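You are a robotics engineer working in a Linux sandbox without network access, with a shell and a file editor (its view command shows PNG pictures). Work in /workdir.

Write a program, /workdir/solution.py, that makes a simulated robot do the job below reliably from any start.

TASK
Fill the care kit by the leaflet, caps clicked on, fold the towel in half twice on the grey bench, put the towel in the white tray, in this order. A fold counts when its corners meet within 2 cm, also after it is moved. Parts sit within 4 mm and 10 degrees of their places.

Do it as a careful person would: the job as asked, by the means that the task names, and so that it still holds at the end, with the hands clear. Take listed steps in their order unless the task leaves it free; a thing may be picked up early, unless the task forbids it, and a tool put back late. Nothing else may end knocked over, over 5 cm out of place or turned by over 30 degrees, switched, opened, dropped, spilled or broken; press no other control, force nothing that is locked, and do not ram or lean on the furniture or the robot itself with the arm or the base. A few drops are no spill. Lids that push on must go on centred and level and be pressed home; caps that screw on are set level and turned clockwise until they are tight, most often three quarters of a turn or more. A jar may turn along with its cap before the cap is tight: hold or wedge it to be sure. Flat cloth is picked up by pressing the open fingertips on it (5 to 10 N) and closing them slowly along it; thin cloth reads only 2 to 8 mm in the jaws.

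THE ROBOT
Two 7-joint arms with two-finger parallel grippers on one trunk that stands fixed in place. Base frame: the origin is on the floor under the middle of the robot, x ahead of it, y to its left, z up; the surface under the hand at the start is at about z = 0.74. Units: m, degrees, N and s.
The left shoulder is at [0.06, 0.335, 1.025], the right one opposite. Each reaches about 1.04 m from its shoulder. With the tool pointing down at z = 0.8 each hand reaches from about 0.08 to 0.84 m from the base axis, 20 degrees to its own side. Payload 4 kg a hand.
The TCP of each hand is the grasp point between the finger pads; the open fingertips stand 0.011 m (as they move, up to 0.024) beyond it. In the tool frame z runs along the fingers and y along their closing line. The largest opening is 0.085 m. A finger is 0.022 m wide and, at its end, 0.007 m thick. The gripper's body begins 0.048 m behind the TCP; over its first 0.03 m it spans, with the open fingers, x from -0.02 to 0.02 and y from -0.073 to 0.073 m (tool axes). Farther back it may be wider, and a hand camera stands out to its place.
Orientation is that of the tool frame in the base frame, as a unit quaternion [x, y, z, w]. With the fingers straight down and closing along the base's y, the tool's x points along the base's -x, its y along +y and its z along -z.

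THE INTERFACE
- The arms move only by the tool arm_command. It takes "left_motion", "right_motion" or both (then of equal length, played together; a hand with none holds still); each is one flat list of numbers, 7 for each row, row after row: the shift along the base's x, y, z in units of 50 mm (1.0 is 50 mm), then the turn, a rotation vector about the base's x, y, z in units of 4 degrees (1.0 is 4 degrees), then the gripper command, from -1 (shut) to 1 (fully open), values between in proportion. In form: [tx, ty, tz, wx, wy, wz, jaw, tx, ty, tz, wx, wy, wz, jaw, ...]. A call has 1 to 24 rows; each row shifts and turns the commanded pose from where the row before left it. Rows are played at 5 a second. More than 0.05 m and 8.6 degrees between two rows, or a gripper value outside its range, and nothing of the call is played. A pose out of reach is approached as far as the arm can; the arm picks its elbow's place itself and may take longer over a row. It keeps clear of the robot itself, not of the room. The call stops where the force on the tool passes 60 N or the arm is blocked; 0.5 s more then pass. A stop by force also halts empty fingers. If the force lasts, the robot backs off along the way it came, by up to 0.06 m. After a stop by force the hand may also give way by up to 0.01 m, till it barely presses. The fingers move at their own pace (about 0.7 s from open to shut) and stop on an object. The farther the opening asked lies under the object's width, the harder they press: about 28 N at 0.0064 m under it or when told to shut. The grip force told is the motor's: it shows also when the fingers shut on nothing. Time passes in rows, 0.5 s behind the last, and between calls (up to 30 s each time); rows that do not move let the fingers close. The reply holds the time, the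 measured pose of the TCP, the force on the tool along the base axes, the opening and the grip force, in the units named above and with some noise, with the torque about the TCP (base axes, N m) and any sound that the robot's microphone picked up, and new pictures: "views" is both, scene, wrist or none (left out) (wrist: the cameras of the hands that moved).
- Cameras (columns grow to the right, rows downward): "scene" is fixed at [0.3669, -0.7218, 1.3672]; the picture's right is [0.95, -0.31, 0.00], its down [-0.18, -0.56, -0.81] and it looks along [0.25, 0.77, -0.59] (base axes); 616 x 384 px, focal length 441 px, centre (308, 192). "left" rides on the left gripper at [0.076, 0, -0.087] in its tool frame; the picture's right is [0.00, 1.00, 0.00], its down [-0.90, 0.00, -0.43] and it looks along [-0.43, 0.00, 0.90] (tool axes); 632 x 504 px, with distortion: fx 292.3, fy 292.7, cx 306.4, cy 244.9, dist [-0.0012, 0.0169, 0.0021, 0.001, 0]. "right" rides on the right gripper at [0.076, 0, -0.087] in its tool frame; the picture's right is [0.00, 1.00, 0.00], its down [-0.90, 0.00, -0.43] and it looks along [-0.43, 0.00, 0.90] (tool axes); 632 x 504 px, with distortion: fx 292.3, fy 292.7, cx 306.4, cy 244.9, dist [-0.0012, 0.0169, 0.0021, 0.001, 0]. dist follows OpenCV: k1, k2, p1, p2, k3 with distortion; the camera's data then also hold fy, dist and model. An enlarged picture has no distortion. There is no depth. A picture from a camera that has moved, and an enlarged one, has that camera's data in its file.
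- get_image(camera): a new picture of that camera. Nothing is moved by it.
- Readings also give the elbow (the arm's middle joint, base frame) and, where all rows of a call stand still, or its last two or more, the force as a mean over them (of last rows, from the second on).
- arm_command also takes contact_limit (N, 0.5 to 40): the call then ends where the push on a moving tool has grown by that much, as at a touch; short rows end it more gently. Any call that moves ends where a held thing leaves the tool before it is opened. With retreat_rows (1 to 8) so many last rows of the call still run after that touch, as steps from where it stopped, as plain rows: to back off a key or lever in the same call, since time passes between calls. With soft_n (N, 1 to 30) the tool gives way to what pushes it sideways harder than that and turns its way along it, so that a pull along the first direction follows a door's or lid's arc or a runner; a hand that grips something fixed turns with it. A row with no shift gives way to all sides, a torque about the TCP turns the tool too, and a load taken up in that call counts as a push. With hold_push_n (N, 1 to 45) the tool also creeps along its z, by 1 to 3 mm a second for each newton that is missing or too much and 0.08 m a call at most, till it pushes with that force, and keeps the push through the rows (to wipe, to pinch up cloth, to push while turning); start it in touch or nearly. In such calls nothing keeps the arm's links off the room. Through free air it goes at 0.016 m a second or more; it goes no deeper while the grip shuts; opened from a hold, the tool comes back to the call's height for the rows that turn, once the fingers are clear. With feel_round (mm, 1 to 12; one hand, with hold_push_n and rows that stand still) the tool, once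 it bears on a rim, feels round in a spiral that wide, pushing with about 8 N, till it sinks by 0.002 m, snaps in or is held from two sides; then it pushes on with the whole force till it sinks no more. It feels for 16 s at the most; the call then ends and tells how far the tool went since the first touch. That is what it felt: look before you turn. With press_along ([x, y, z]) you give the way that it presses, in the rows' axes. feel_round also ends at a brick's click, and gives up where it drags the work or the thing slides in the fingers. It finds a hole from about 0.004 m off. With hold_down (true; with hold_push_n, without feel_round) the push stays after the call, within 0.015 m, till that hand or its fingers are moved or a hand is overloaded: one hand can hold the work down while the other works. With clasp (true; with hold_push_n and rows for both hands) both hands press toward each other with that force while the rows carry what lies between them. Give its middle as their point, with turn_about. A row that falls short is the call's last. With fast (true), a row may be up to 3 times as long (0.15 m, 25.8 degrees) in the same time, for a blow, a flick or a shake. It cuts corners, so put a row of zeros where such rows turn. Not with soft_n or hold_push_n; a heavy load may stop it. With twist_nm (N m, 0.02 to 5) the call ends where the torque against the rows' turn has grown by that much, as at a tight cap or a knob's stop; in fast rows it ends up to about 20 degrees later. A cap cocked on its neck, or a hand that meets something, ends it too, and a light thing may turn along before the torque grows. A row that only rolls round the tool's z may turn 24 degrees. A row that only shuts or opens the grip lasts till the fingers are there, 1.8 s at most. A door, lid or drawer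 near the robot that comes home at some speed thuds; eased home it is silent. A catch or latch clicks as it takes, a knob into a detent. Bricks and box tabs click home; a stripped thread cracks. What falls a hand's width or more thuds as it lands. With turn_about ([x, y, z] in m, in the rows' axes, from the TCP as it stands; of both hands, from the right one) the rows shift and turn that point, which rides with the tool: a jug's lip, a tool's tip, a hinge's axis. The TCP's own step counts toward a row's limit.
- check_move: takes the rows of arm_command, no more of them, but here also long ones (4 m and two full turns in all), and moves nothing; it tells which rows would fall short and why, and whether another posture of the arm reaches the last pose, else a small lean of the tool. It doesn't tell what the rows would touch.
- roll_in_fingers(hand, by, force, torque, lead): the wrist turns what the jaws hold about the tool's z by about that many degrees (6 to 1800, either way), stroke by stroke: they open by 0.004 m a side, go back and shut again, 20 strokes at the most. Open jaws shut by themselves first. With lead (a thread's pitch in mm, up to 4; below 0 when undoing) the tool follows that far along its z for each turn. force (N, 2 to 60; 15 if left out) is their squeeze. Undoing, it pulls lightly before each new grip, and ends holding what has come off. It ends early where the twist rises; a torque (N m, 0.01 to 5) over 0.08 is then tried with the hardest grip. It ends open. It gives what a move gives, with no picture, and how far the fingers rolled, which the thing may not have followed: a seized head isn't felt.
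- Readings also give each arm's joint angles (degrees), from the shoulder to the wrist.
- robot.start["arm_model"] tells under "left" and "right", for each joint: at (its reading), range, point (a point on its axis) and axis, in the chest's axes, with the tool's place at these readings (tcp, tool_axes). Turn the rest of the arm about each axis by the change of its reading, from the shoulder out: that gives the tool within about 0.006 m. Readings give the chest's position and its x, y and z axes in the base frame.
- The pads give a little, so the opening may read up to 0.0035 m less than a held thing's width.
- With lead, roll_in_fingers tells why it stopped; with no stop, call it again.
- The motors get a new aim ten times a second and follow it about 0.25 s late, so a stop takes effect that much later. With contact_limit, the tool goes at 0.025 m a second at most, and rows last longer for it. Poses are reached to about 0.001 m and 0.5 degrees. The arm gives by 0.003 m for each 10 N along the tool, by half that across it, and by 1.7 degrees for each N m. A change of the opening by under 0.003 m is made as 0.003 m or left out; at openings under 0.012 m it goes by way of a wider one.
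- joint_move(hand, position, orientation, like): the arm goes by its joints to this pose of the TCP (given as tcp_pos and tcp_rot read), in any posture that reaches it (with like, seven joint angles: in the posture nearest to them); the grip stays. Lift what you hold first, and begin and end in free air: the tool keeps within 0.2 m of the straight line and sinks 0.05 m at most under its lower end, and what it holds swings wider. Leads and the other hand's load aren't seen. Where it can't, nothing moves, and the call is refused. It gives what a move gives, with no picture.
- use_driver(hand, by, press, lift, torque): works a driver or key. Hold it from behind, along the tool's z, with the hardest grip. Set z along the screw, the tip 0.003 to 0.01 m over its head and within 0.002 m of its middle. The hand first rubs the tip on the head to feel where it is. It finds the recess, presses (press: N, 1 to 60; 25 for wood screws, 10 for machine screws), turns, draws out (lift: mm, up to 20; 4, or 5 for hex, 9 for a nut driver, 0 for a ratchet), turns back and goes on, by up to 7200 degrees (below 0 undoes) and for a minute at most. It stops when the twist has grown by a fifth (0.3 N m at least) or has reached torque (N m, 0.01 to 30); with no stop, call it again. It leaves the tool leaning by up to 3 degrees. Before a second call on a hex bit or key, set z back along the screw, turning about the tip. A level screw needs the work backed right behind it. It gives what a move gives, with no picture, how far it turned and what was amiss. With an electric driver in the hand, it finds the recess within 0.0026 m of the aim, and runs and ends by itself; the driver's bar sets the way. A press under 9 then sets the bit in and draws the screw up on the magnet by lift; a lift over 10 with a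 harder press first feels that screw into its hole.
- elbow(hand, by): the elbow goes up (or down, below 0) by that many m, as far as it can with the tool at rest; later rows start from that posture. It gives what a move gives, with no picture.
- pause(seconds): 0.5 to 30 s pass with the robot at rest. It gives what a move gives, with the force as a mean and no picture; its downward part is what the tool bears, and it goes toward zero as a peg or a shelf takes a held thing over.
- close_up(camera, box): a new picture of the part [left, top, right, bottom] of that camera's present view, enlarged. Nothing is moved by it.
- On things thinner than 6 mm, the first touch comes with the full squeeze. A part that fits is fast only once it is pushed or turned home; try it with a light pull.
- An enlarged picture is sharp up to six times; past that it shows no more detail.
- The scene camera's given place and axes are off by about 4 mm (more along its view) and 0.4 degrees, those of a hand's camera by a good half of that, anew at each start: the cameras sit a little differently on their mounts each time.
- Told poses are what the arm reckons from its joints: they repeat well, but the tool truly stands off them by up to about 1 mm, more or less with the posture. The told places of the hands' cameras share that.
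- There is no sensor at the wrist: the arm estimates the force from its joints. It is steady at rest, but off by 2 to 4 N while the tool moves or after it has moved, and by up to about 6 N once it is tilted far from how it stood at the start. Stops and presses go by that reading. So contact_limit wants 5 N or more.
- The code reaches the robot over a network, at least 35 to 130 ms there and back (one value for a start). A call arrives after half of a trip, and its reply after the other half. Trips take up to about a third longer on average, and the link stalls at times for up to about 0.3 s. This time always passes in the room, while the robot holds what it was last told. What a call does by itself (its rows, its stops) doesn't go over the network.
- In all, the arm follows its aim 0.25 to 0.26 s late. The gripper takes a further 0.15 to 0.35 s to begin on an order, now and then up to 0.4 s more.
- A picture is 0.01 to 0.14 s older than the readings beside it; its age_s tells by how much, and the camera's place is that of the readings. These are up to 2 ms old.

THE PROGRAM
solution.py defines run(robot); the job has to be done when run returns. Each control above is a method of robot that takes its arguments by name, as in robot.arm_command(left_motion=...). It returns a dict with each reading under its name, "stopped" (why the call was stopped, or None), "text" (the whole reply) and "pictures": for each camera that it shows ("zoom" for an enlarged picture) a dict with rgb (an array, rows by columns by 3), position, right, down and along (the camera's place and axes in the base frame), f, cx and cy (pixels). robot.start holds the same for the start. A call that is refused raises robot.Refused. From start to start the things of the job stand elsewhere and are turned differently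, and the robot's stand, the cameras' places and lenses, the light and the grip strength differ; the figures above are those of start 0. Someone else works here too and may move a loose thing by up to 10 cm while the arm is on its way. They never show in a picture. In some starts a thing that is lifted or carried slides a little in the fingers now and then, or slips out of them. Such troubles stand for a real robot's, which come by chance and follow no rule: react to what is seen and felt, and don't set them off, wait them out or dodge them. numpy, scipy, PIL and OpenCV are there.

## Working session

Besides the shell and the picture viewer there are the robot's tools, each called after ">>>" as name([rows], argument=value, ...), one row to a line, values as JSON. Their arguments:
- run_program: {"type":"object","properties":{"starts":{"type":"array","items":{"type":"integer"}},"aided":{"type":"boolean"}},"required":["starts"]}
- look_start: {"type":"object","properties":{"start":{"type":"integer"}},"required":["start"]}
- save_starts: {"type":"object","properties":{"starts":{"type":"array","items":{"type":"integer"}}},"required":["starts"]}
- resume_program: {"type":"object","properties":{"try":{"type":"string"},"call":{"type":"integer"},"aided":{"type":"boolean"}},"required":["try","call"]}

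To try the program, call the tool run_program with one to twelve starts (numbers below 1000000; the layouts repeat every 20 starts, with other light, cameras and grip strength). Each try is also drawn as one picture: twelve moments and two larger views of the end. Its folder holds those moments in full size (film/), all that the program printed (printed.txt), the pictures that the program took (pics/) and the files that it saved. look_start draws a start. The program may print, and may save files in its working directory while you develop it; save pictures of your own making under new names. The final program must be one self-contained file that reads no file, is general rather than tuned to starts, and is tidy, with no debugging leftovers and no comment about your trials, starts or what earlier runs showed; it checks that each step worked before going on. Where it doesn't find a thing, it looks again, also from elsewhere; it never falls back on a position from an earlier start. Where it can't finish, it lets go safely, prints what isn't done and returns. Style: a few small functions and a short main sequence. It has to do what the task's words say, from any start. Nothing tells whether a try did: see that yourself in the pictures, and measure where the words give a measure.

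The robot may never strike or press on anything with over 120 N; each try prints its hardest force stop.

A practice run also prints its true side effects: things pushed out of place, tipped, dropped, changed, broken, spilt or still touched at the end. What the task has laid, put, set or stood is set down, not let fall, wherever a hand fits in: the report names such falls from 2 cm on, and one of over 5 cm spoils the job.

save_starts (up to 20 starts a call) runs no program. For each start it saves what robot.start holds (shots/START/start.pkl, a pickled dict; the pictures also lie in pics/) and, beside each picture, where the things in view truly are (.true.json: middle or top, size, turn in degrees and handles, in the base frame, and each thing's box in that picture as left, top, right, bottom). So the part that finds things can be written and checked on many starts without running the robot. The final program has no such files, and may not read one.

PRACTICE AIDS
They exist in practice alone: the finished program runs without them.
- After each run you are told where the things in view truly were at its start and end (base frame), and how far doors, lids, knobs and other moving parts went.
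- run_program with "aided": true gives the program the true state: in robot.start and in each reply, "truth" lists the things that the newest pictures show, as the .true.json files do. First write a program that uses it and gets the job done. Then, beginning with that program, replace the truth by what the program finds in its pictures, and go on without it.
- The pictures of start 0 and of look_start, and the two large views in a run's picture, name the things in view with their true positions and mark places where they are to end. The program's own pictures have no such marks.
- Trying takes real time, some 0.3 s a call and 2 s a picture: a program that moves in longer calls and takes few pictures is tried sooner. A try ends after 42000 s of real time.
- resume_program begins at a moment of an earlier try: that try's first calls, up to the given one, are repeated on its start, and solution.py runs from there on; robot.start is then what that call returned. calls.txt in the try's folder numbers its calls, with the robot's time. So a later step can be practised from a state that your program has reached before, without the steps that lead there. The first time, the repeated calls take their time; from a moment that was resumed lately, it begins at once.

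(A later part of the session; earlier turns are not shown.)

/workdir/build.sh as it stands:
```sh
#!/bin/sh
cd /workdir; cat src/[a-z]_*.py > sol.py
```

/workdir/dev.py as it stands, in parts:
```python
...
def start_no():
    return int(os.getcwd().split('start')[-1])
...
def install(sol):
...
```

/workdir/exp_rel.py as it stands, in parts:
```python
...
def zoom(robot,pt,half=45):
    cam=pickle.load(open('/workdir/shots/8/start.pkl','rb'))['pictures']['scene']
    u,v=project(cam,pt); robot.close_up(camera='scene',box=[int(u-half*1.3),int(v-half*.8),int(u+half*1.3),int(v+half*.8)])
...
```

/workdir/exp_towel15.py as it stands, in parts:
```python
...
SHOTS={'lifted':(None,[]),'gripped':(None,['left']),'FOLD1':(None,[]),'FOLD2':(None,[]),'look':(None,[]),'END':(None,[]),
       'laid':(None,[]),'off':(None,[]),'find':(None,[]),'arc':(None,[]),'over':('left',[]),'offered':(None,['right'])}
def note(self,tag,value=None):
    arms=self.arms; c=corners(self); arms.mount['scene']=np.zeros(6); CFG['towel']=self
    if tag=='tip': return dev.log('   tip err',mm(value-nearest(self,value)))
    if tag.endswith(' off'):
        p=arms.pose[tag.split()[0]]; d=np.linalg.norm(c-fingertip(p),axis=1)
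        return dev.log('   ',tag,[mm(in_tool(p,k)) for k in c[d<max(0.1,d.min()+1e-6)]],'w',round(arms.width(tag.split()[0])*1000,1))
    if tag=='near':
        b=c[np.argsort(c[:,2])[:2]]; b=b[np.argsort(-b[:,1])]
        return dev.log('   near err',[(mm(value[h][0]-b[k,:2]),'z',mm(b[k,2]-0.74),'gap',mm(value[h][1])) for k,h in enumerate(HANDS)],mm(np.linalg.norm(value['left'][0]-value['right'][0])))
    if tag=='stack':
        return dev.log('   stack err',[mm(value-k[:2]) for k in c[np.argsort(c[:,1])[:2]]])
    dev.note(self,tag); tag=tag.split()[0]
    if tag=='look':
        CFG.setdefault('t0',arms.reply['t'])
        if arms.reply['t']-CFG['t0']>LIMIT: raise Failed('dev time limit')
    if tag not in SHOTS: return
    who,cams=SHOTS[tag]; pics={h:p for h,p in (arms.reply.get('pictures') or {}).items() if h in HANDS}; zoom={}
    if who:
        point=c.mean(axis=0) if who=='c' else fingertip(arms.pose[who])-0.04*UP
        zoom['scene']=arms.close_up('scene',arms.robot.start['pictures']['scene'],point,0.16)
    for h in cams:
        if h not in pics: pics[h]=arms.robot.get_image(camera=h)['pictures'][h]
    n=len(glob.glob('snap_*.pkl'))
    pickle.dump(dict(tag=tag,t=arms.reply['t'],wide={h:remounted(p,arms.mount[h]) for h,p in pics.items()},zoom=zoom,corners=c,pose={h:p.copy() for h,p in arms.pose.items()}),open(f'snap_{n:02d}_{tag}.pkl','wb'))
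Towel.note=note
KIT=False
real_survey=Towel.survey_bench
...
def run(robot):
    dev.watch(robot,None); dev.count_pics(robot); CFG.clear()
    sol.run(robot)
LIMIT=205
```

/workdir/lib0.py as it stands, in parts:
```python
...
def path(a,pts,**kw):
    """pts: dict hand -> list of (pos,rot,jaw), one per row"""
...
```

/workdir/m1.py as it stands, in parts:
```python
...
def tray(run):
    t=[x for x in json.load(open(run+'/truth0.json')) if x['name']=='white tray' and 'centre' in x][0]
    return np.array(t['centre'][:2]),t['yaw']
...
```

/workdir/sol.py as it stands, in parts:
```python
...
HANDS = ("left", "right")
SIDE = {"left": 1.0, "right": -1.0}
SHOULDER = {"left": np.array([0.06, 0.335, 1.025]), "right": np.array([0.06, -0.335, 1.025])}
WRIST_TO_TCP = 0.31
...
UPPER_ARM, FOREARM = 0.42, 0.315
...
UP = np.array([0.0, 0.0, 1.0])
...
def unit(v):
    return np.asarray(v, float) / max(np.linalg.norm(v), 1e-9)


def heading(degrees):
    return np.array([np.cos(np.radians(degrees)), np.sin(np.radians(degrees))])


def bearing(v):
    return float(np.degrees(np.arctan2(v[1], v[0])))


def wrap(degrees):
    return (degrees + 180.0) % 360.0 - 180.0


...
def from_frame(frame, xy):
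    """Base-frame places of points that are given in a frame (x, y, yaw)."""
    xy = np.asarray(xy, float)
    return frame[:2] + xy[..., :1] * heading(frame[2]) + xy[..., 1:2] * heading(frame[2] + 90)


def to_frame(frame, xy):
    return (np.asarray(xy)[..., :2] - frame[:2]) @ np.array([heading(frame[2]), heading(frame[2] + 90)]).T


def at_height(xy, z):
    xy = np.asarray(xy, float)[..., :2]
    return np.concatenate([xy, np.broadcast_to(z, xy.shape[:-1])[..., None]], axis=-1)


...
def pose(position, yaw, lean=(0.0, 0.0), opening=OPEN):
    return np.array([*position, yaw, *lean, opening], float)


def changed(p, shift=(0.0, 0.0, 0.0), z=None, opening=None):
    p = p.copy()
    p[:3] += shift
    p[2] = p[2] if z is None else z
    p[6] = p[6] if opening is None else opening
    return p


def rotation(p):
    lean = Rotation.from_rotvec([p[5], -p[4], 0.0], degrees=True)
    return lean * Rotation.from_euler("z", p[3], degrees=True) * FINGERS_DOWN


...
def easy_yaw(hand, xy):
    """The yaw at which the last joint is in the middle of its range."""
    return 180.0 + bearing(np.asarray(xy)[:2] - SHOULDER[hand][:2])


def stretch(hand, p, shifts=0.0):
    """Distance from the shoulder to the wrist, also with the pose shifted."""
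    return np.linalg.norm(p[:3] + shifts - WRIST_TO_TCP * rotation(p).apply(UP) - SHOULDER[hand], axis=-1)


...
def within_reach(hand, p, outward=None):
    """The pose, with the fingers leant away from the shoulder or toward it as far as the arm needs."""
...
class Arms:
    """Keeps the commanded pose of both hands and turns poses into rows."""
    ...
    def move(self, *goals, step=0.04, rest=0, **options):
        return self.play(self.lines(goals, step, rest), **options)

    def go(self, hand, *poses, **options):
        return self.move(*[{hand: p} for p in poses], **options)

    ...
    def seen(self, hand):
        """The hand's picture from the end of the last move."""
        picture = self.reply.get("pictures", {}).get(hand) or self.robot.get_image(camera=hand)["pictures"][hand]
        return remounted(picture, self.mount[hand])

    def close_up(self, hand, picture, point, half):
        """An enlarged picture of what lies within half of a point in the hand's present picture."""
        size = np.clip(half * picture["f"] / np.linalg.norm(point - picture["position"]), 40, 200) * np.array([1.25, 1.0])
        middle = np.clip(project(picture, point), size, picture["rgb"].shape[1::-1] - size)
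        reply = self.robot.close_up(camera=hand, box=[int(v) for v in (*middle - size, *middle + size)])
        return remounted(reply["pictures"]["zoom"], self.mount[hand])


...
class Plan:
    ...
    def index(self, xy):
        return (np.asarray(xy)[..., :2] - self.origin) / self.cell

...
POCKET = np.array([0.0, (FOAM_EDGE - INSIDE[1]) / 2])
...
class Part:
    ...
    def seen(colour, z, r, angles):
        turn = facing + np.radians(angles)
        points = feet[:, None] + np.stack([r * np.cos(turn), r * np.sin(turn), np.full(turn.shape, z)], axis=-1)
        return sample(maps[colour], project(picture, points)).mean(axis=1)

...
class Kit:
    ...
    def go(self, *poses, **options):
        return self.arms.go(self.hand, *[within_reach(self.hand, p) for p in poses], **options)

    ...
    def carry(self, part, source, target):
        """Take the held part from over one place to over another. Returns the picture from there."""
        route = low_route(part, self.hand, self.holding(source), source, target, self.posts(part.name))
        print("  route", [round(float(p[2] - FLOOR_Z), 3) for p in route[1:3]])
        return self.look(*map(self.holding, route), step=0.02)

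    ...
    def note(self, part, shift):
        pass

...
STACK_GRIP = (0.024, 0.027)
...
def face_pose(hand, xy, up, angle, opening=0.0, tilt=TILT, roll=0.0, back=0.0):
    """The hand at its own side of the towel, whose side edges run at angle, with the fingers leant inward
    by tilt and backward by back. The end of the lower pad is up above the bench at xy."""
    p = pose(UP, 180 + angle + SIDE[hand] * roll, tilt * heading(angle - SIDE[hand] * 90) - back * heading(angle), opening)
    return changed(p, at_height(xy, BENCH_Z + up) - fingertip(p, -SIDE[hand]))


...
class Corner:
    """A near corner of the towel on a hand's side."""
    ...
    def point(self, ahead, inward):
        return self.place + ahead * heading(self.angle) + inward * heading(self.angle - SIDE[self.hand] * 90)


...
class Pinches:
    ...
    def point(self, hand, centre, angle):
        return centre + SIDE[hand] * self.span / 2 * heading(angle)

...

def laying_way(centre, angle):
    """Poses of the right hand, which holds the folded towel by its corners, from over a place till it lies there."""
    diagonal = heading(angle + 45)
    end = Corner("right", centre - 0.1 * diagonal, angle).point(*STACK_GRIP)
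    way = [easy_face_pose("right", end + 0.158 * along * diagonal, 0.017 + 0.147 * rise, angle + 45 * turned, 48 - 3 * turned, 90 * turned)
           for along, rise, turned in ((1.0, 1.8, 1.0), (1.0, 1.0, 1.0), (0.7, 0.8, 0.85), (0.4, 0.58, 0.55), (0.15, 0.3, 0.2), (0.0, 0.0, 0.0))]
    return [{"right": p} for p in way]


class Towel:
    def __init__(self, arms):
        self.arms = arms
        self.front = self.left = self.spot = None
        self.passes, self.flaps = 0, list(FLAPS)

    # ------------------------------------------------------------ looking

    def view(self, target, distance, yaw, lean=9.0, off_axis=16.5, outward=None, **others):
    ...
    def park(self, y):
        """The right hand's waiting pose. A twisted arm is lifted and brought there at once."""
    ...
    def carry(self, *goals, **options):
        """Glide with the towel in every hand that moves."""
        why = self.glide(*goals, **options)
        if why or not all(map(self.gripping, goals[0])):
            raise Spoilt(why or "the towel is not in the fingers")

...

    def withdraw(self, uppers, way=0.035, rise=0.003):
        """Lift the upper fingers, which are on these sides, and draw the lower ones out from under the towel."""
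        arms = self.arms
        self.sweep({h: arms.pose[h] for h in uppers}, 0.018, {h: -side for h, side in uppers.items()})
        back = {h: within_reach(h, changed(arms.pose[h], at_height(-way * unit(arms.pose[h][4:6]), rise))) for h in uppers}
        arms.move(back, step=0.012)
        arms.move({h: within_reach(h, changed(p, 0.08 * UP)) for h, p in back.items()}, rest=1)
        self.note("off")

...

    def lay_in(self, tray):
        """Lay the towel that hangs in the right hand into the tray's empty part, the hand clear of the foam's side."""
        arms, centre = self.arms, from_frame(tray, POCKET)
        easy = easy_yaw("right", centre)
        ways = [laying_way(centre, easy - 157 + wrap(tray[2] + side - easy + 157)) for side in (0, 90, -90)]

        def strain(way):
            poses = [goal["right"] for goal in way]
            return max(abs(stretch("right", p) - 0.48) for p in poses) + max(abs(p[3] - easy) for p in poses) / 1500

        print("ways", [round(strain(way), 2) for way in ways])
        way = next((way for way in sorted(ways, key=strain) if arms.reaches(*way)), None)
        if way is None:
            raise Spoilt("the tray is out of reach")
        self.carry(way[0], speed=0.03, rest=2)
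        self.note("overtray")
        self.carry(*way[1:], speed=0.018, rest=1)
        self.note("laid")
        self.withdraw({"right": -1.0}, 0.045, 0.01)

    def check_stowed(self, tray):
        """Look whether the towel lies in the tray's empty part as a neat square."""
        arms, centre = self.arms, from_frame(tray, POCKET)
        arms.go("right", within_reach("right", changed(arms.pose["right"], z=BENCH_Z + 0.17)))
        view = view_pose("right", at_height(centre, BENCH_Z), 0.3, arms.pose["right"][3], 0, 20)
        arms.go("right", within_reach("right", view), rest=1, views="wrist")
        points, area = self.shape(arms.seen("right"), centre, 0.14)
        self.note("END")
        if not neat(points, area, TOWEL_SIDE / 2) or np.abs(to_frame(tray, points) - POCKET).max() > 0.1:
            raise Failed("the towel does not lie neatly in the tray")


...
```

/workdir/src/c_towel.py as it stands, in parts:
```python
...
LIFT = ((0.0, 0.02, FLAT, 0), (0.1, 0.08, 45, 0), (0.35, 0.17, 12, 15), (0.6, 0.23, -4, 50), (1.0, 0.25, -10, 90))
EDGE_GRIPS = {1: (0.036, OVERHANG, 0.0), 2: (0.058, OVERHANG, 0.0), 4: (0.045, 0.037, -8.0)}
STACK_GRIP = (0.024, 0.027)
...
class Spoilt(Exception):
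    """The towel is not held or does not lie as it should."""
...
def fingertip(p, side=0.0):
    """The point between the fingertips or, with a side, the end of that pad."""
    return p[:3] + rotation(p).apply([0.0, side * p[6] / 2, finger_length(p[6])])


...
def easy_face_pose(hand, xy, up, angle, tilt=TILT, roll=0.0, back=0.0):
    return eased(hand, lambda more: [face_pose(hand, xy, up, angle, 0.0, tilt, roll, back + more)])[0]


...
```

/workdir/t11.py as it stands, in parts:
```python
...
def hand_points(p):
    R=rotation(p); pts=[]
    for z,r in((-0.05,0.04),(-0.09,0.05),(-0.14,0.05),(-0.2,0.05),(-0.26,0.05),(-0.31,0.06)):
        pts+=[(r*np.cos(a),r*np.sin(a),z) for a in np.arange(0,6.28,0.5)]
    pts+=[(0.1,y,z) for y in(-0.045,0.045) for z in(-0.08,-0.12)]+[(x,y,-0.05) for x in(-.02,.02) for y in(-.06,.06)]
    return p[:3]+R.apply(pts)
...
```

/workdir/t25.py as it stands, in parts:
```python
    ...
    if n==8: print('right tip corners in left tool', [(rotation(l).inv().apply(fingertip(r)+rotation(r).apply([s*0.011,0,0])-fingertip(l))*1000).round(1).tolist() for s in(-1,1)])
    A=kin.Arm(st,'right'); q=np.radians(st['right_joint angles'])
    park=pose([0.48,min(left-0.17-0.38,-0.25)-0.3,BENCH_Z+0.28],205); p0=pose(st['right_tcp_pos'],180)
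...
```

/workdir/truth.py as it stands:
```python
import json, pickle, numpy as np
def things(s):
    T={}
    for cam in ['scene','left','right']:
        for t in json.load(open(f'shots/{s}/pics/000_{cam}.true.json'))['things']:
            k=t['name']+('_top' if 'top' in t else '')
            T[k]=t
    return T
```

```bash
cd /workdir && cat > t26.py <<'E'
import numpy as np, sol, dev
from sol import *
from truth import things
from t11h import hand_points
def bend(p):
    along=rotation(p).apply(UP); w=p[:3]-WRIST_TO_TCP*along-SHOULDER['right']; L=np.linalg.norm(w); u=w/L
    inner=np.arccos(np.clip((FOREARM**2+L*L-UPPER_ARM**2)/(2*FOREARM*L),-1,1))
    return np.degrees(np.arccos((np.cos(inner)*u-np.sin(inner)*unit(UP-u[2]*u))@along))
def way_of(centre,angle,side):
    s=SIDE[side]; diagonal=heading(angle-s*45)
    end=Corner(side,centre-0.1*diagonal,angle).point(*STACK_GRIP)
    return [face_pose(side,end+0.158*along*diagonal,0.017+0.147*rise,angle-s*45*turned,0.,48-3*turned,90*turned)
           for along,rise,turned in ((1.0,1.8,1.0),(1.0,1.0,1.0),(0.7,0.8,0.85),(0.4,0.58,0.55),(0.15,0.3,0.2),(0.0,0.0,0.0))]
for s in range(20):
    T=things(s); tr=T['white tray']; bx,by=dev.BENCH[s]
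    lf=T.get('care kit leaflet',dict(centre=[bx+0.125,by+0.115],yaw=-90))
    for yaw in (tr['yaw'],tr['yaw']+180):
        f=np.r_[tr['centre'][:2],yaw]; q=to_frame(f,T['blue mist cap']['centre'])
        if q[1]<0: tray=f
    centre=from_frame(tray,POCKET); out=[]
    for side in HANDS:
      for k in (0,90,-90):
        a=wrap(tray[2]+k+(180 if side=='left' else 0))
        way=way_of(centre,a,side); L=[stretch('right',p) for p in way]; B=[bend(p) for p in way]; U=min(stretch('right',p,-UPPER_ARM*UP) for p in way)
        pts=np.vstack([hand_points(p) for p in way])
        q=to_frame(np.r_[lf['centre'][:2],lf['yaw']+90],pts)
        gap=(-0.0965+(pts[:,2]-0.74)*0.193/0.265-q[:,0])*0.81
        gap=np.where((np.abs(q[:,1])<0.23)&(pts[:,2]<1.02),gap,1).min()
        strain=max(0.30-min(L),max(L)-0.68,(max(B)-105)/400,0.36-U)
        out.append((round(strain,3),f"{side[0]} lean{bearing(way[-1][4:6]):4.0f} L{min(L):.2f}-{max(L):.2f} j6 {min(B):3.0f}-{max(B):3.0f} U{U:.2f} g{gap*1000:4.0f}"))
    print(f'{s:2d}',centre.round(2),' | '.join(f"{a:6.3f} {b}" for a,b in sorted(out)[:3]))
E
sed -n '1,9p' t11.py > t11h.py; python3 t26.py
```

```text
 0 [ 0.59 -0.17] -0.019 r lean -15 L0.32-0.44 j6  23- 44 U0.42 g 252 |  0.004 l lean -15 L0.31-0.68 j6  43- 94 U0.55 g 191 |  0.101 r lean-105 L0.47-0.78 j6  67-122 U0.50 g  86
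 1 [ 0.54 -0.43] -0.006 l lean  91 L0.34-0.65 j6  50- 89 U0.37 g 250 |  0.075 l lean   1 L0.22-0.46 j6  35- 63 U0.44 g 181 |  0.091 l lean-179 L0.67-0.77 j6 116-138 U0.69 g -42
 2 [ 0.56 -0.27]  0.006 r lean -98 L0.37-0.69 j6  52- 95 U0.39 g  77 |  0.048 r lean  -8 L0.25-0.46 j6  32- 56 U0.44 g 217 |  0.080 l lean  -8 L0.22-0.58 j6  41- 74 U0.49 g 184
 3 [ 0.52 -0.47]  0.028 l lean  76 L0.30-0.61 j6  43- 79 U0.33 g 368 |  0.088 r lean  76 L0.54-0.76 j6  72-140 U0.70 g 194 |  0.092 l lean 166 L0.64-0.77 j6 108-137 U0.66 g  81
 4 [ 0.45 -0.38]  0.013 l lean 159 L0.51-0.69 j6  90-110 U0.54 g  94 |  0.017 r lean  69 L0.39-0.66 j6  55-112 U0.60 g 207 |  0.035 r lean 159 L0.59-0.68 j6 102-119 U0.61 g 118
 5 [ 0.47 -0.41]  0.033 l lean 173 L0.59-0.71 j6 101-118 U0.61 g -45 |  0.036 r lean 173 L0.57-0.72 j6  98-119 U0.59 g -15 |  0.041 l lean -97 L0.46-0.70 j6  63-122 U0.65 g  46
 6 [ 0.55 -0.27]  0.042 r lean -14 L0.26-0.43 j6  30- 53 U0.41 g 281 |  0.053 l lean  76 L0.27-0.52 j6  21- 61 U0.31 g 300 |  0.062 r lean  76 L0.43-0.74 j6  55-130 U0.63 g 168
 7 [ 0.68 -0.44]  0.034 l lean  75 L0.41-0.71 j6  33- 90 U0.44 g 189 |  0.082 r lean-105 L0.44-0.76 j6  44-108 U0.47 g  49 |  0.211 r lean  75 L0.63-0.89 j6  77-134 U0.78 g  61
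 8 [ 0.34 -0.48] -0.011 r lean 170 L0.43-0.61 j6  81-101 U0.46 g 154 |  0.018 l lean 170 L0.53-0.59 j6  91-112 U0.55 g 124 |  0.022 r lean  80 L0.47-0.61 j6  68-114 U0.60 g 238
 9 [ 0.53 -0.13]  0.026 r lean -86 L0.39-0.71 j6  56-102 U0.41 g 163 |  0.031 r lean   4 L0.27-0.45 j6  30- 52 U0.43 g 256 |  0.067 l lean   4 L0.23-0.60 j6  43- 78 U0.50 g 273
10 [ 0.38 -0.53] -0.030 r lean-163 L0.37-0.63 j6  69- 93 U0.39 g  25 | -0.021 l lean 107 L0.40-0.64 j6  73- 97 U0.42 g1000 |  0.046 r lean 107 L0.61-0.65 j6  92-124 U0.64 g 195
11 [ 0.43 -0.33] -0.002 l lean 165 L0.49-0.67 j6  87-104 U0.51 g   7 |  0.031 r lean 165 L0.58-0.65 j6 100-117 U0.60 g  33 |  0.040 l lean-105 L0.50-0.66 j6  72-121 U0.65 g 102
12 [ 0.36 -0.34]  0.002 r lean  81 L0.36-0.59 j6  53-106 U0.57 g 162 |  0.014 l lean -99 L0.42-0.60 j6  61-110 U0.58 g 158 |  0.116 r lean -99 L0.19-0.48 j6  51- 78 U0.24 g 152
13 [ 0.45 -0.4 ]  0.022 l lean -90 L0.41-0.66 j6  57-114 U0.61 g 163 |  0.045 r lean  90 L0.50-0.68 j6  70-123 U0.67 g 163 |  0.066 l lean  90 L0.25-0.56 j6  50- 76 U0.29 g 296
14 [ 0.52 -0.23] -0.002 r lean -92 L0.33-0.65 j6  52- 89 U0.36 g 125 |  0.073 r lean 178 L0.66-0.75 j6 114-134 U0.68 g  18 |  0.084 l lean 178 L0.58-0.76 j6  95-133 U0.59 g  16
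15 [ 0.51 -0.29]  0.054 r lean -85 L0.27-0.58 j6  43- 76 U0.31 g  99 |  0.070 l lean -85 L0.50-0.73 j6  68-133 U0.68 g  78 |  0.074 l lean-175 L0.60-0.74 j6 102-134 U0.62 g -12
16 [ 0.51 -0.24]  0.031 l lean -58 L0.41-0.71 j6  54-117 U0.62 g 180 |  0.069 l lean-148 L0.67-0.73 j6 116-133 U0.68 g 117 |  0.073 r lean-148 L0.55-0.75 j6  91-132 U0.57 g  78
17 [ 0.58 -0.37]  0.009 l lean  31 L0.29-0.41 j6  25- 45 U0.38 g 289 |  0.012 r lean  31 L0.29-0.66 j6  45- 93 U0.54 g 295 |  0.077 l lean 121 L0.46-0.76 j6  68-123 U0.48 g1000
18 [ 0.52 -0.31]  0.055 r lean  82 L0.46-0.73 j6  60-127 U0.65 g 118 |  0.069 l lean  82 L0.25-0.54 j6  33- 67 U0.29 g 272 |  0.074 r lean 172 L0.65-0.75 j6 112-135 U0.67 g  26
19 [ 0.47 -0.42]  0.031 r lean  69 L0.43-0.68 j6  58-117 U0.62 g 179 |  0.034 l lean 159 L0.55-0.71 j6  94-118 U0.57 g  68 |  0.037 r lean 159 L0.60-0.70 j6 104-120 U0.62 g 103
```

```bash
cd /workdir && python3 - <<'E'
p='src/d_fold.py'; s=open(p).read()
old=s[s.index('def laying_way'):s.index('class Towel')]
new='''def drawn_back(p, way, rise, upright):
    """The leant hand with its fingertips drawn back level and raised, and leant less by upright degrees."""
    new = np.r_[p[:4], p[4:6] - upright * unit(p[4:6]), p[6]]
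    return changed(new, fingertip(p) + at_height(-way * unit(p[4:6]), rise) - fingertip(new))


def laying_way(centre, angle, upright=0.0):
    """Poses of the right hand, which holds the folded towel by its corners, from over a place till it lies there."""
    diagonal = heading(angle + 45)
    end = Corner("right", centre - 0.1 * diagonal, angle).point(*STACK_GRIP)
    return [easy_face_pose("right", end + 0.158 * along * diagonal, 0.017 + 0.147 * rise, angle + 45 * turned,
                           48 - 3 * turned - upright * (0.3 + 0.7 * turned), 90 * turned) for along, rise, turned in LAY]


'''
s=s.replace(old,new)
s=s.replace('''    def withdraw(self, uppers, way=0.035, rise=0.003):''','''    def withdraw(self, uppers, way=0.035, rise=0.003, upright=0.0):''')
s=s.replace('''within_reach(h, changed(arms.pose[h], at_height(-way * unit(arms.pose[h][4:6]), rise))) for h in uppers}''','''within_reach(h, drawn_back(arms.pose[h], way, rise, upright)) for h in uppers}''')
old=s[s.index('    def lay_in'):s.index('    def check_stowed')]
new='''    def choose_way(self, tray):
        """The easiest way into the tray's empty part that keeps the right hand clear of the foam's side."""
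        centre = from_frame(tray, POCKET)
        easy = easy_yaw("right", centre)

        def strain(angle):
            way = laying_way(centre, angle)
            return max(abs(stretch("right", p) - 0.48) for p in way) + max(abs(p[3] - easy) for p in way) / 1500

        for angle in sorted((easy - 157 + wrap(tray[2] + side - easy + 157) for side in (0, 90, -90)), key=strain):
            for upright in (0, 8, 16, 24):
                way = laying_way(centre, angle, upright)
                if self.arms.reaches(*[{"right": p} for p in (*way, drawn_back(way[-1], *OUT_OF_TRAY))]):
                    print("way", round(angle), upright)
                    return [{"right": p} for p in way]
        raise Spoilt("the tray is out of reach")

    def lay_in(self, tray):
        """Lay the towel that hangs in the right hand into the tray."""
        way = self.choose_way(tray)
        self.carry(way[0], speed=0.03, rest=2)
        self.note("overtray")
        self.carry(*way[1:], speed=0.018, rest=1)
        self.note("laid")
        self.withdraw({"right": -1.0}, *OUT_OF_TRAY)

'''
s=s.replace(old,new); open(p,'w').write(s)
p='src/c_towel.py'; s=open(p).read()
s=s.replace('EDGE_GRIPS =','''LAY = ((1.0, 1.8, 1.0), (1.0, 1.0, 1.0), (0.7, 0.8, 0.85), (0.4, 0.58, 0.55), (0.15, 0.3, 0.2), (0.0, 0.0, 0.0))
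OUT_OF_TRAY = (0.045, 0.01, 9.0)
EDGE_GRIPS =''',1); open(p,'w').write(s)
E
./build.sh
cat > exp_air3.py <<'E'
import sys; sys.path.insert(0,'/workdir')
import sol, dev, json
from sol import *
from truth import things
from t11h import hand_points
dev.install(sol)
def run(robot):
    import os
    arms=Arms(robot); t=Towel(arms); Towel.note=lambda *a:None
    arms.move({'left':pose([0.45,0.55,1.05],180),'right':t.park(-0.55)},step=0.05)
    for n in range(20):
        cwd=os.getcwd(); os.chdir('/workdir'); T=things(n); os.chdir(cwd); tr=T['white tray']; bx,by=dev.BENCH[n]
        for yaw in (tr['yaw'],tr['yaw']+180):
            f=np.r_[tr['centre'][:2],yaw]
            if to_frame(f,T['blue mist cap']['centre'])[1]<0: TRAY=f
        lf=T.get('care kit leaflet',dict(centre=[bx+0.125,by+0.115],yaw=-90))
        t.front,t.left=bx-0.396,by+0.6425
        arms.go('right',face_pose('right',np.array([max(0.4,t.front+0.12),t.left-0.24]),0.32,0.,0.,45,90),step=0.05)
        dev.log('==',n,np.round(arms.reply['right_joint angles']).tolist())
        real=arms.reaches
        def reaches(*g):
            ok=real(*g)
            if not ok: dev.log('      no:',arms.checked.replace('\n',' ')[:230])
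            return ok
        arms.reaches=reaches
        try:
            way=[g['right'] for g in t.choose_way(TRAY)]
            pts=np.vstack([hand_points(p) for p in way]); q=to_frame(np.r_[lf['centre'][:2],lf['yaw']+90],pts)
            gap=(-0.0965+(pts[:,2]-0.74)*0.193/0.265-q[:,0])*0.81
            gap=np.where((np.abs(q[:,1])<0.23)&(pts[:,2]<1.02),gap,1).min()
            dev.log('   gap',round(gap*1000),'leans',[(round(float(np.linalg.norm(p[4:6]))),round(wrap(bearing(p[4:6])-p[3]))) for p in way])
        except Spoilt as e: dev.log('SPOILT',e)
        arms.reaches=real
E
cp exp_air3.py solution.py; python3 fake.py 8 | tail -3
```

```text
way -21 0
   gap 179 leans [(45, 0), (45, 0), (45, -14), (46, -40), (47, -72), (48, -90)]
calls 22 t 28.399999999999995
```

>>> run_program(starts=[7])

```text
start 7: the program ran to its end; ended at 41 s after 47 calls; force stops 0; side effects: none; picture: runs/058_start7/film.png
truly, at the start (base frame, m): white tray middle [0.628, -0.425, 0.751], turned 75.0 degrees; lens mist bottle middle [0.639, -0.366, 0.781], turned 75.0 degrees; black dust blower middle [0.613, -0.477, 0.79], turned 75.0 degrees; anti-fog dropper middle [0.669, -0.497, 0.774], turned 75.0 degrees; seal grease pot middle [0.684, -0.439, 0.761], turned 75.0 degrees; purple lens brush middle [0.699, -0.381, 0.773], turned 75.0 degrees; yellow swab tube middle [0.626, -0.417, 0.775], turned 75.0 degrees; blue mist cap middle [0.722, -0.517, 0.756], turned 75.0 degrees; green dropper cap middle [0.756, -0.388, 0.754], turned 75.0 degrees; orange grease lid middle [0.734, -0.472, 0.749], turned 75.0 degrees; purple brush cap middle [0.746, -0.426, 0.757], turned 75.0 degrees; towel middle [0.546, 0.017, 0.77], its own corners [[0.637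, -0.041, 0.745], [0.622, 0.064, 0.741], [0.468, 0.04, 0.742], [0.494, -0.046, 0.741]], 28% lying open; grey bench top [0.798, -0.386, 0.74], turned 90.0 degrees; white tray top [0.681, -0.439, 0.744], turned 75.0 degrees
truly, at the end (base frame, m): white tray middle [0.628, -0.425, 0.751], turned 75.0 degrees; lens mist bottle middle [0.639, -0.366, 0.781], turned 75.0 degrees; black dust blower middle [0.613, -0.477, 0.79], turned 75.0 degrees; anti-fog dropper middle [0.669, -0.497, 0.774], turned 75.0 degrees; seal grease pot middle [0.684, -0.439, 0.761], turned 75.0 degrees; purple lens brush middle [0.699, -0.381, 0.773], turned 75.0 degrees; yellow swab tube middle [0.626, -0.417, 0.775], turned 75.0 degrees; blue mist cap middle [0.722, -0.517, 0.756], turned 75.0 degrees; green dropper cap middle [0.756, -0.388, 0.754], turned 75.0 degrees; orange grease lid middle [0.734, -0.472, 0.749], turned 75.0 degrees; purple brush cap middle [0.746, -0.426, 0.757], turned 75.0 degrees; towel middle [0.546, 0.017, 0.77], its own corners [[0.637, -0.041, 0.745], [0.622, 0.064, 0.741], [0.468, 0.04, 0.742], [0.494, -0.046, 0.741]], 28% lying open; grey bench top [0.798, -0.386, 0.74], turned 90.0 degrees; white tray top [0.681, -0.439, 0.744], turned 75.0 degrees
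```

```bash
cd /workdir && cat runs/058_start7/log.txt | cut -c1-260
```

```text
== 0 [39.0, 27.0, 12.0, 83.0, -54.0, 57.0, -95.0]
way -105 0
   gap 252 leans [(45, 0), (45, 0), (45, -14), (46, -40), (47, -72), (48, -90)]
== 1 [40.0, 16.0, 10.0, 100.0, -54.0, 53.0, -91.0]
way -89 0
   gap 213 leans [(45, 0), (45, 0), (45, -14), (46, -40), (49, -58), (55, -62)]
== 2 [33.0, 15.0, 12.0, 100.0, -55.0, 59.0, -84.0]
way -98 0
   gap 217 leans [(45, 0), (45, 0), (45, -14), (46, -40), (48, -83), (48, -91)]
== 3 [32.0, 21.0, 15.0, 92.0, -55.0, 64.0, -84.0]
way -14 0
   gap 229 leans [(47, -17), (45, -6), (45, -14), (46, -40), (47, -72), (48, -90)]
== 4 [40.0, 18.0, 13.0, 96.0, -55.0, 55.0, -90.0]
way -21 0
   gap 207 leans [(45, 0), (45, 0), (45, -14), (46, -40), (47, -72), (48, -90)]
== 5 [36.0, 13.0, 13.0, 104.0, -55.0, 57.0, -85.0]
      no: right hand would fall short: row 3 (row 3: joint 6 at its end (1 is at the shoulder); short by 0.02 m and 2.0 degrees; another posture of the arm reaches the last pose)
way -7 8
   gap 58 leans [(37, 0), (37, 0), (38, -14), (41, -40), (44, -72), (46, -90)]
== 6 [44.0, 30.0, 12.0, 77.0, -52.0, 56.0, -101.0]
way -14 0
   gap 168 leans [(45, -8), (45, 0), (45, -14), (46, -40), (47, -72), (48, -90)]
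== 7 [23.0, 25.0, 15.0, 85.0, -54.0, 71.0, -81.0]
way 165 0
   gap 57 leans [(45, 0), (45, 0), (45, -14), (46, -40), (47, -72), (49, -77)]
== 8 [34.0, 13.0, 10.0, 104.0, -54.0, 56.0, -85.0]
way -10 0
   gap 238 leans [(45, 0), (45, 0), (45, -14), (46, -40), (47, -72), (48, -90)]
== 9 [39.0, 27.0, 11.0, 83.0, -53.0, 57.0, -96.0]
way -86 0
   gap 256 leans [(45, 0), (45, 0), (45, -14), (46, -40), (47, -74), (48, -90)]
== 10 [29.0, 10.0, 13.0, 107.0, -54.0, 61.0, -80.0]
      no: right hand would fall short: row 3 (row 3: joint 6 at its end (1 is at the shoulder); short by 0.044 m and 6.0 degrees; another posture of the arm reaches the last pose)
way 17 8
   gap 205 leans [(37, 0), (37, 0), (38, -14), (41, -40), (44, -72), (46, -90)]
== 11 [29.0, 10.0, 13.0, 107.0, -54.0, 61.0, -80.0]
way 75 0
   gap 33 leans [(45, 0), (45, 0), (45, -14), (46, -40), (47, -72), (48, -90)]
== 12 [33.0, 13.0, 10.0, 104.0, -54.0, 56.0, -86.0]
way -9 0
   gap 162 leans [(45, 0), (45, 0), (45, -14), (46, -40), (47, -72), (48, -90)]
== 13 [32.0, 15.0, 10.0, 100.0, -54.0, 58.0, -85.0]
      no: right hand would fall short: row 3 (row 3: joint 6 at its end (1 is at the shoulder); short by 0.009 m and 1.0 degrees; another posture of the arm reaches the last pose)
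way 0 8
   gap 176 leans [(37, 0), (37, 0), (38, -14), (41, -40), (44, -72), (46, -90)]
== 14 [37.0, 18.0, 9.0, 96.0, -53.0, 55.0, -91.0]
way 178 0
   gap 125 leans [(45, 0), (45, 0), (45, -14), (46, -40), (47, -72), (48, -90)]
== 15 [33.0, 12.0, 9.0, 104.0, -54.0, 56.0, -85.0]
      no: right hand would fall short: row 15, 16, 17, 18, 19, 20, 21 (row 15: joint 6 at its end (1 is at the shoulder); short by 0.008 m and 3.0 degrees; no clear posture reaches the last pose from here; it does with the tool turned by [1
      no: right hand would fall short: row 17, 18, 19, 20, 21 (row 17: joint 6 at its end (1 is at the shoulder); short by 0.009 m and 3.0 degrees; no clear posture reaches the last pose from here; it does with the tool turned by [1.0, -15.
way 95 16
   gap 14 leans [(29, 0), (29, 0), (31, -14), (35, -40), (40, -72), (43, -90)]
== 16 [30.0, 21.0, 13.0, 92.0, -54.0, 63.0, -85.0]
way -58 0
   gap 226 leans [(45, 0), (45, 0), (45, -14), (46, -40), (48, -60), (53, -65)]
== 17 [39.0, 27.0, 11.0, 83.0, -53.0, 57.0, -95.0]
way -59 0
   gap 295 leans [(45, 0), (45, 0), (45, -14), (46, -40), (47, -72), (48, -90)]
== 18 [49.0, 23.0, 9.0, 88.0, -52.0, 48.0, -102.0]
way -8 0
   gap 118 leans [(45, -5), (45, 0), (45, -14), (46, -40), (47, -72), (48, -90)]
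== 19 [39.0, 16.0, 10.0, 100.0, -54.0, 53.0, -91.0]
way -21 0
   gap 179 leans [(45, 0), (45, 0), (45, -14), (46, -40), (47, -72), (48, -90)]
```

```bash
cd /workdir; cat > t27.py <<'E'
exec(open('t26.py').read().split('for s in range(20)')[0])
for s in range(20):
    T=things(s); tr=T['white tray']; bx,by=dev.BENCH[s]
    lf=T.get('care kit leaflet',dict(centre=[bx+0.125,by+0.115],yaw=-90))
    for yaw in (tr['yaw'],tr['yaw']+180):
        f=np.r_[tr['centre'][:2],yaw]; q=to_frame(f,T['blue mist cap']['centre'])
        if q[1]<0: tray=f
    centre=from_frame(tray,POCKET); out=[]; easy=easy_yaw('right',centre)
    for k in (0,90,-90):
        a=easy-157+wrap(tray[2]+k-easy+157)
        ideal=way_of(centre,a,'right'); way=laying_way(centre,a); L=[stretch('right',p) for p in ideal]; B=[bend(p) for p in way]
        back=[np.linalg.norm(p[4:6]-q[4:6]) for p,q in zip(way,ideal)]
        pts=np.vstack([hand_points(p) for p in way])
        q=to_frame(np.r_[lf['centre'][:2],lf['yaw']+90],pts)
        gap=(-0.0965+(pts[:,2]-0.74)*0.193/0.265-q[:,0])*0.81
        gap=np.where((np.abs(q[:,1])<0.23)&(pts[:,2]<1.02),gap,1).min()
        strain=max(abs(stretch("right", p) - 0.48) for p in way) + max(abs(p[3] - easy) for p in way) / 1500
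        out.append((round(strain,2),f"a{a:4.0f} L{min(L):.2f}-{max(L):.2f} j6 {max(B):3.0f} back{max(back):3.0f}/{back[-1]:2.0f} g{gap*1000:4.0f}"))
    print(f'{s:2d}',' | '.join(f"{a:4.2f} {b}" for a,b in sorted(out)))
E
python3 t27.py
```

```text
 0 0.27 a-105 L0.32-0.44 j6  44 back  0/ 0 g 252 | 0.33 a 165 L0.47-0.78 j6 105 back 21/21 g 100 | 0.37 a  75 L0.78-0.81 j6 152 back  0/ 0 g  22
 1 0.29 a -89 L0.20-0.55 j6  71 back 26/26 g 213 | 0.31 a   1 L0.58-0.77 j6 143 back 12/ 0 g 115 | 0.37 a  91 L0.60-0.78 j6 134 back 29/ 0 g -14
 2 0.31 a -98 L0.25-0.46 j6  55 back  9/ 1 g 217 | 0.32 a 172 L0.37-0.69 j6  95 back  0/ 0 g  77 | 0.36 a  82 L0.70-0.79 j6 140 back 13/ 0 g -13
 3 0.26 a -14 L0.54-0.76 j6 122 back 14/ 0 g 229 | 0.29 a-104 L0.19-0.51 j6  69 back 37/37 g 309 | 0.36 a  76 L0.63-0.77 j6 137 back  0/ 0 g 124
 4 0.22 a -21 L0.39-0.66 j6 112 back  0/ 0 g 207 | 0.25 a  69 L0.59-0.68 j6 119 back  0/ 0 g 118 | 0.44 a-111 L0.14-0.39 j6  83 back 30/ 0 g 312
 5 0.25 a  -7 L0.49-0.70 j6 125 back  0/ 0 g  46 | 0.30 a  83 L0.57-0.72 j6 119 back  2/ 2 g -36 | 0.33 a 173 L0.23-0.54 j6  70 back 17/ 0 g  65
 6 0.28 a -14 L0.43-0.74 j6 114 back  6/ 0 g 168 | 0.31 a-104 L0.26-0.43 j6  53 back 11/ 0 g 281 | 0.33 a  76 L0.71-0.77 j6 140 back 22/ 0 g  77
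 7 0.35 a 165 L0.44-0.76 j6  90 back 11/11 g  57 | 0.44 a -15 L0.63-0.89 j6 134 back  8/ 0 g  61 | 0.50 a  75 L0.79-0.92 j6 146 back 38/ 0 g  12
 8 0.15 a -10 L0.47-0.61 j6 114 back  0/ 0 g 238 | 0.20 a  80 L0.43-0.61 j6 101 back  0/ 0 g 154 | 0.49 a-100 L0.07-0.45 j6 120 back 33/ 0 g 350
 9 0.31 a -86 L0.27-0.45 j6  52 back  2/ 0 g 256 | 0.33 a 184 L0.39-0.71 j6 102 back  0/ 0 g 163 | 0.35 a  94 L0.72-0.79 j6 140 back 30/ 0 g  41
10 0.20 a  17 L0.61-0.65 j6 124 back  0/ 0 g 195 | 0.24 a 107 L0.37-0.63 j6  93 back  0/ 0 g  25 | 0.26 a -73 L0.24-0.58 j6  94 back  7/ 7 g1000
11 0.22 a  75 L0.58-0.65 j6 117 back  0/ 0 g  33 | 0.32 a 165 L0.26-0.57 j6  79 back 10/ 0 g  86 | 0.45 a-105 L0.13-0.37 j6  89 back 37/ 0 g 241
12 0.15 a  -9 L0.36-0.59 j6 106 back  0/ 0 g 162 | 0.32 a 171 L0.19-0.48 j6  78 back 20/ 0 g 152 | 0.53 a -99 L0.05-0.36 j6 124 back 36/ 0 g 294
13 0.23 a   0 L0.50-0.68 j6 123 back  0/ 0 g 163 | 0.41 a 180 L0.20-0.49 j6  64 back  7/ 0 g 185 | 0.46 a -90 L0.11-0.48 j6 148 back 31/ 0 g 316
14 0.28 a 178 L0.33-0.65 j6  89 back  0/ 0 g 125 | 0.31 a -92 L0.21-0.44 j6  54 back 20/10 g 242 | 0.32 a  88 L0.66-0.75 j6 134 back  0/ 0 g  18
15 0.32 a  95 L0.61-0.74 j6 135 back  7/ 0 g -13 | 0.33 a 185 L0.27-0.58 j6  76 back  9/ 0 g  99 | 0.40 a -85 L0.17-0.48 j6  87 back 34/ 0 g 209
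16 0.28 a -58 L0.18-0.56 j6  77 back 22/22 g 226 | 0.31 a 122 L0.55-0.75 j6 119 back 36/36 g 117 | 0.34 a 212 L0.24-0.50 j6  60 back 14/ 0 g 238
17 0.26 a -59 L0.29-0.66 j6  93 back  0/ 0 g 295 | 0.35 a  31 L0.70-0.80 j6 150 back 13/ 0 g 112 | 0.40 a 121 L0.54-0.80 j6 129 back 15/ 0 g  20
18 0.27 a  -8 L0.46-0.73 j6 120 back  4/ 0 g 118 | 0.32 a  82 L0.65-0.75 j6 135 back  0/ 0 g  26 | 0.37 a -98 L0.20-0.45 j6  63 back 14/14 g 224
19 0.24 a -21 L0.43-0.68 j6 117 back  0/ 0 g 179 | 0.28 a  69 L0.60-0.70 j6 120 back  0/ 0 g 103 | 0.42 a-111 L0.15-0.42 j6  81 back 21/ 0 g 257
```

```bash
cd /workdir && python3 - <<'E'
p='src/d_fold.py'; s=open(p).read()
s=s.replace('''        """The easiest way into the tray's empty part that keeps the right hand clear of the foam's side."""''','''        """The easiest way into the tray's empty part. The right hand keeps off the foam's side, and if it can off the leaflet's."""''')
s=s.replace('''            return max(abs(stretch("right", p) - 0.48) for p in way) + max(abs(p[3] - easy) for p in way) / 1500
''','''            return max(abs(stretch("right", p) - 0.48) for p in way) + max(abs(p[3] - easy) for p in way) / 1500 + 0.15 * max(heading(angle)[1], 0.0)
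''')
open(p,'w').write(s)
s=open('exp_towel15.py').read()
s=s.replace("KIT=False","KIT=not os.environ.get('NOKIT')")
s=s.replace("""'laid':(None,[]),'off':(None,[]),'find':(None,[]),'arc':(None,[]),'over':('left',[]),'offered':(None,['right'])}""",
"""'laid':('c',[]),'off':(None,[]),'find':(None,[]),'arc':(None,[]),'over':('left',[]),'offered':('left',['right']),'passed':('right',[]),'rightgrip':('right',[])}""")
s=s.replace("""    for h in cams:""","""    if tag in('FOLD2','END'):
        h='left' if tag=='FOLD2' else 'right'; zoom[h]=arms.close_up(h,arms.seen(h),c.mean(axis=0),0.05)
        zoom['scene']=arms.close_up('scene',arms.robot.start['pictures']['scene'],c.mean(axis=0),0.16)
    for h in cams:""")
s=s.replace("    sol.run(robot)","    sol.FLAPS=(0.08,0.092) if dev.start_no() in LONG else (0.07,0.088)\n    sol.run(robot)")
s+="LONG=(221,225,227,229,230,235)\n"
open('exp_towel16.py','w').write(s)
E
./build.sh; python3 smoke_towel.py exp_towel16 0 11 15 7 2>&1 | cut -c1-200; tail -5 /tmp/fake_start0/log.txt | cut -c1-200; cp exp_towel16.py solution.py; cp -r src old_src17
```

```text
0 134 287 {} GAPS {'tip': 0.024, 'rightgrip': 0.017, 'offered': 0.014, 'right off': 0.014, 'both': 0.016} LOW {'look area 0.0471l': -0.004, 'look area 0.0471r': -0.004, 'pressedl': -0.008, 'pressedr':
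11 136 295 {} GAPS {'tip': 0.024, 'rightgrip': 0.017, 'offered': 0.014, 'right off': 0.014, 'both': 0.016} LOW {'look area 0.0471l': -0.004, 'look area 0.0471r': -0.004, 'pressedl': -0.007, 'pressedr'
15 136 296 {} GAPS {'tip': 0.024, 'rightgrip': 0.017, 'offered': 0.014, 'right off': 0.014, 'both': 0.016} LOW {'look area 0.0473l': -0.004, 'look area 0.0473r': -0.004, 'pressedl': -0.007, 'pressedr'
7 136 293 {} GAPS {'tip': 0.024, 'rightgrip': 0.017, 'offered': 0.014, 'right off': 0.014, 'both': 0.016} LOW {'look area 0.0471l': -0.004, 'look area 0.0471r': -0.004, 'pressedl': -0.007, 'pressedr':
      [[695, 95, 2], [683, 203, 1], [529, 182, 1], [552, 93, 1]] 0.29 0.833
END        t287.0 real1 stop=None |l [0.472, 0.346, 1.15] F[0.0, 0.0, 0.0] w30.0 |r [0.598, -0.122, 0.952] F[0.0, 0.0, 0.0] w85.0
      [[695, 95, 2], [683, 203, 1], [529, 182, 1], [552, 93, 1]] 0.29 0.833
   neat [138.0, 139.0] 0.0192 1.0
in tray [[-38, -282], [2, -383], [145, -323], [100, -243]]
```

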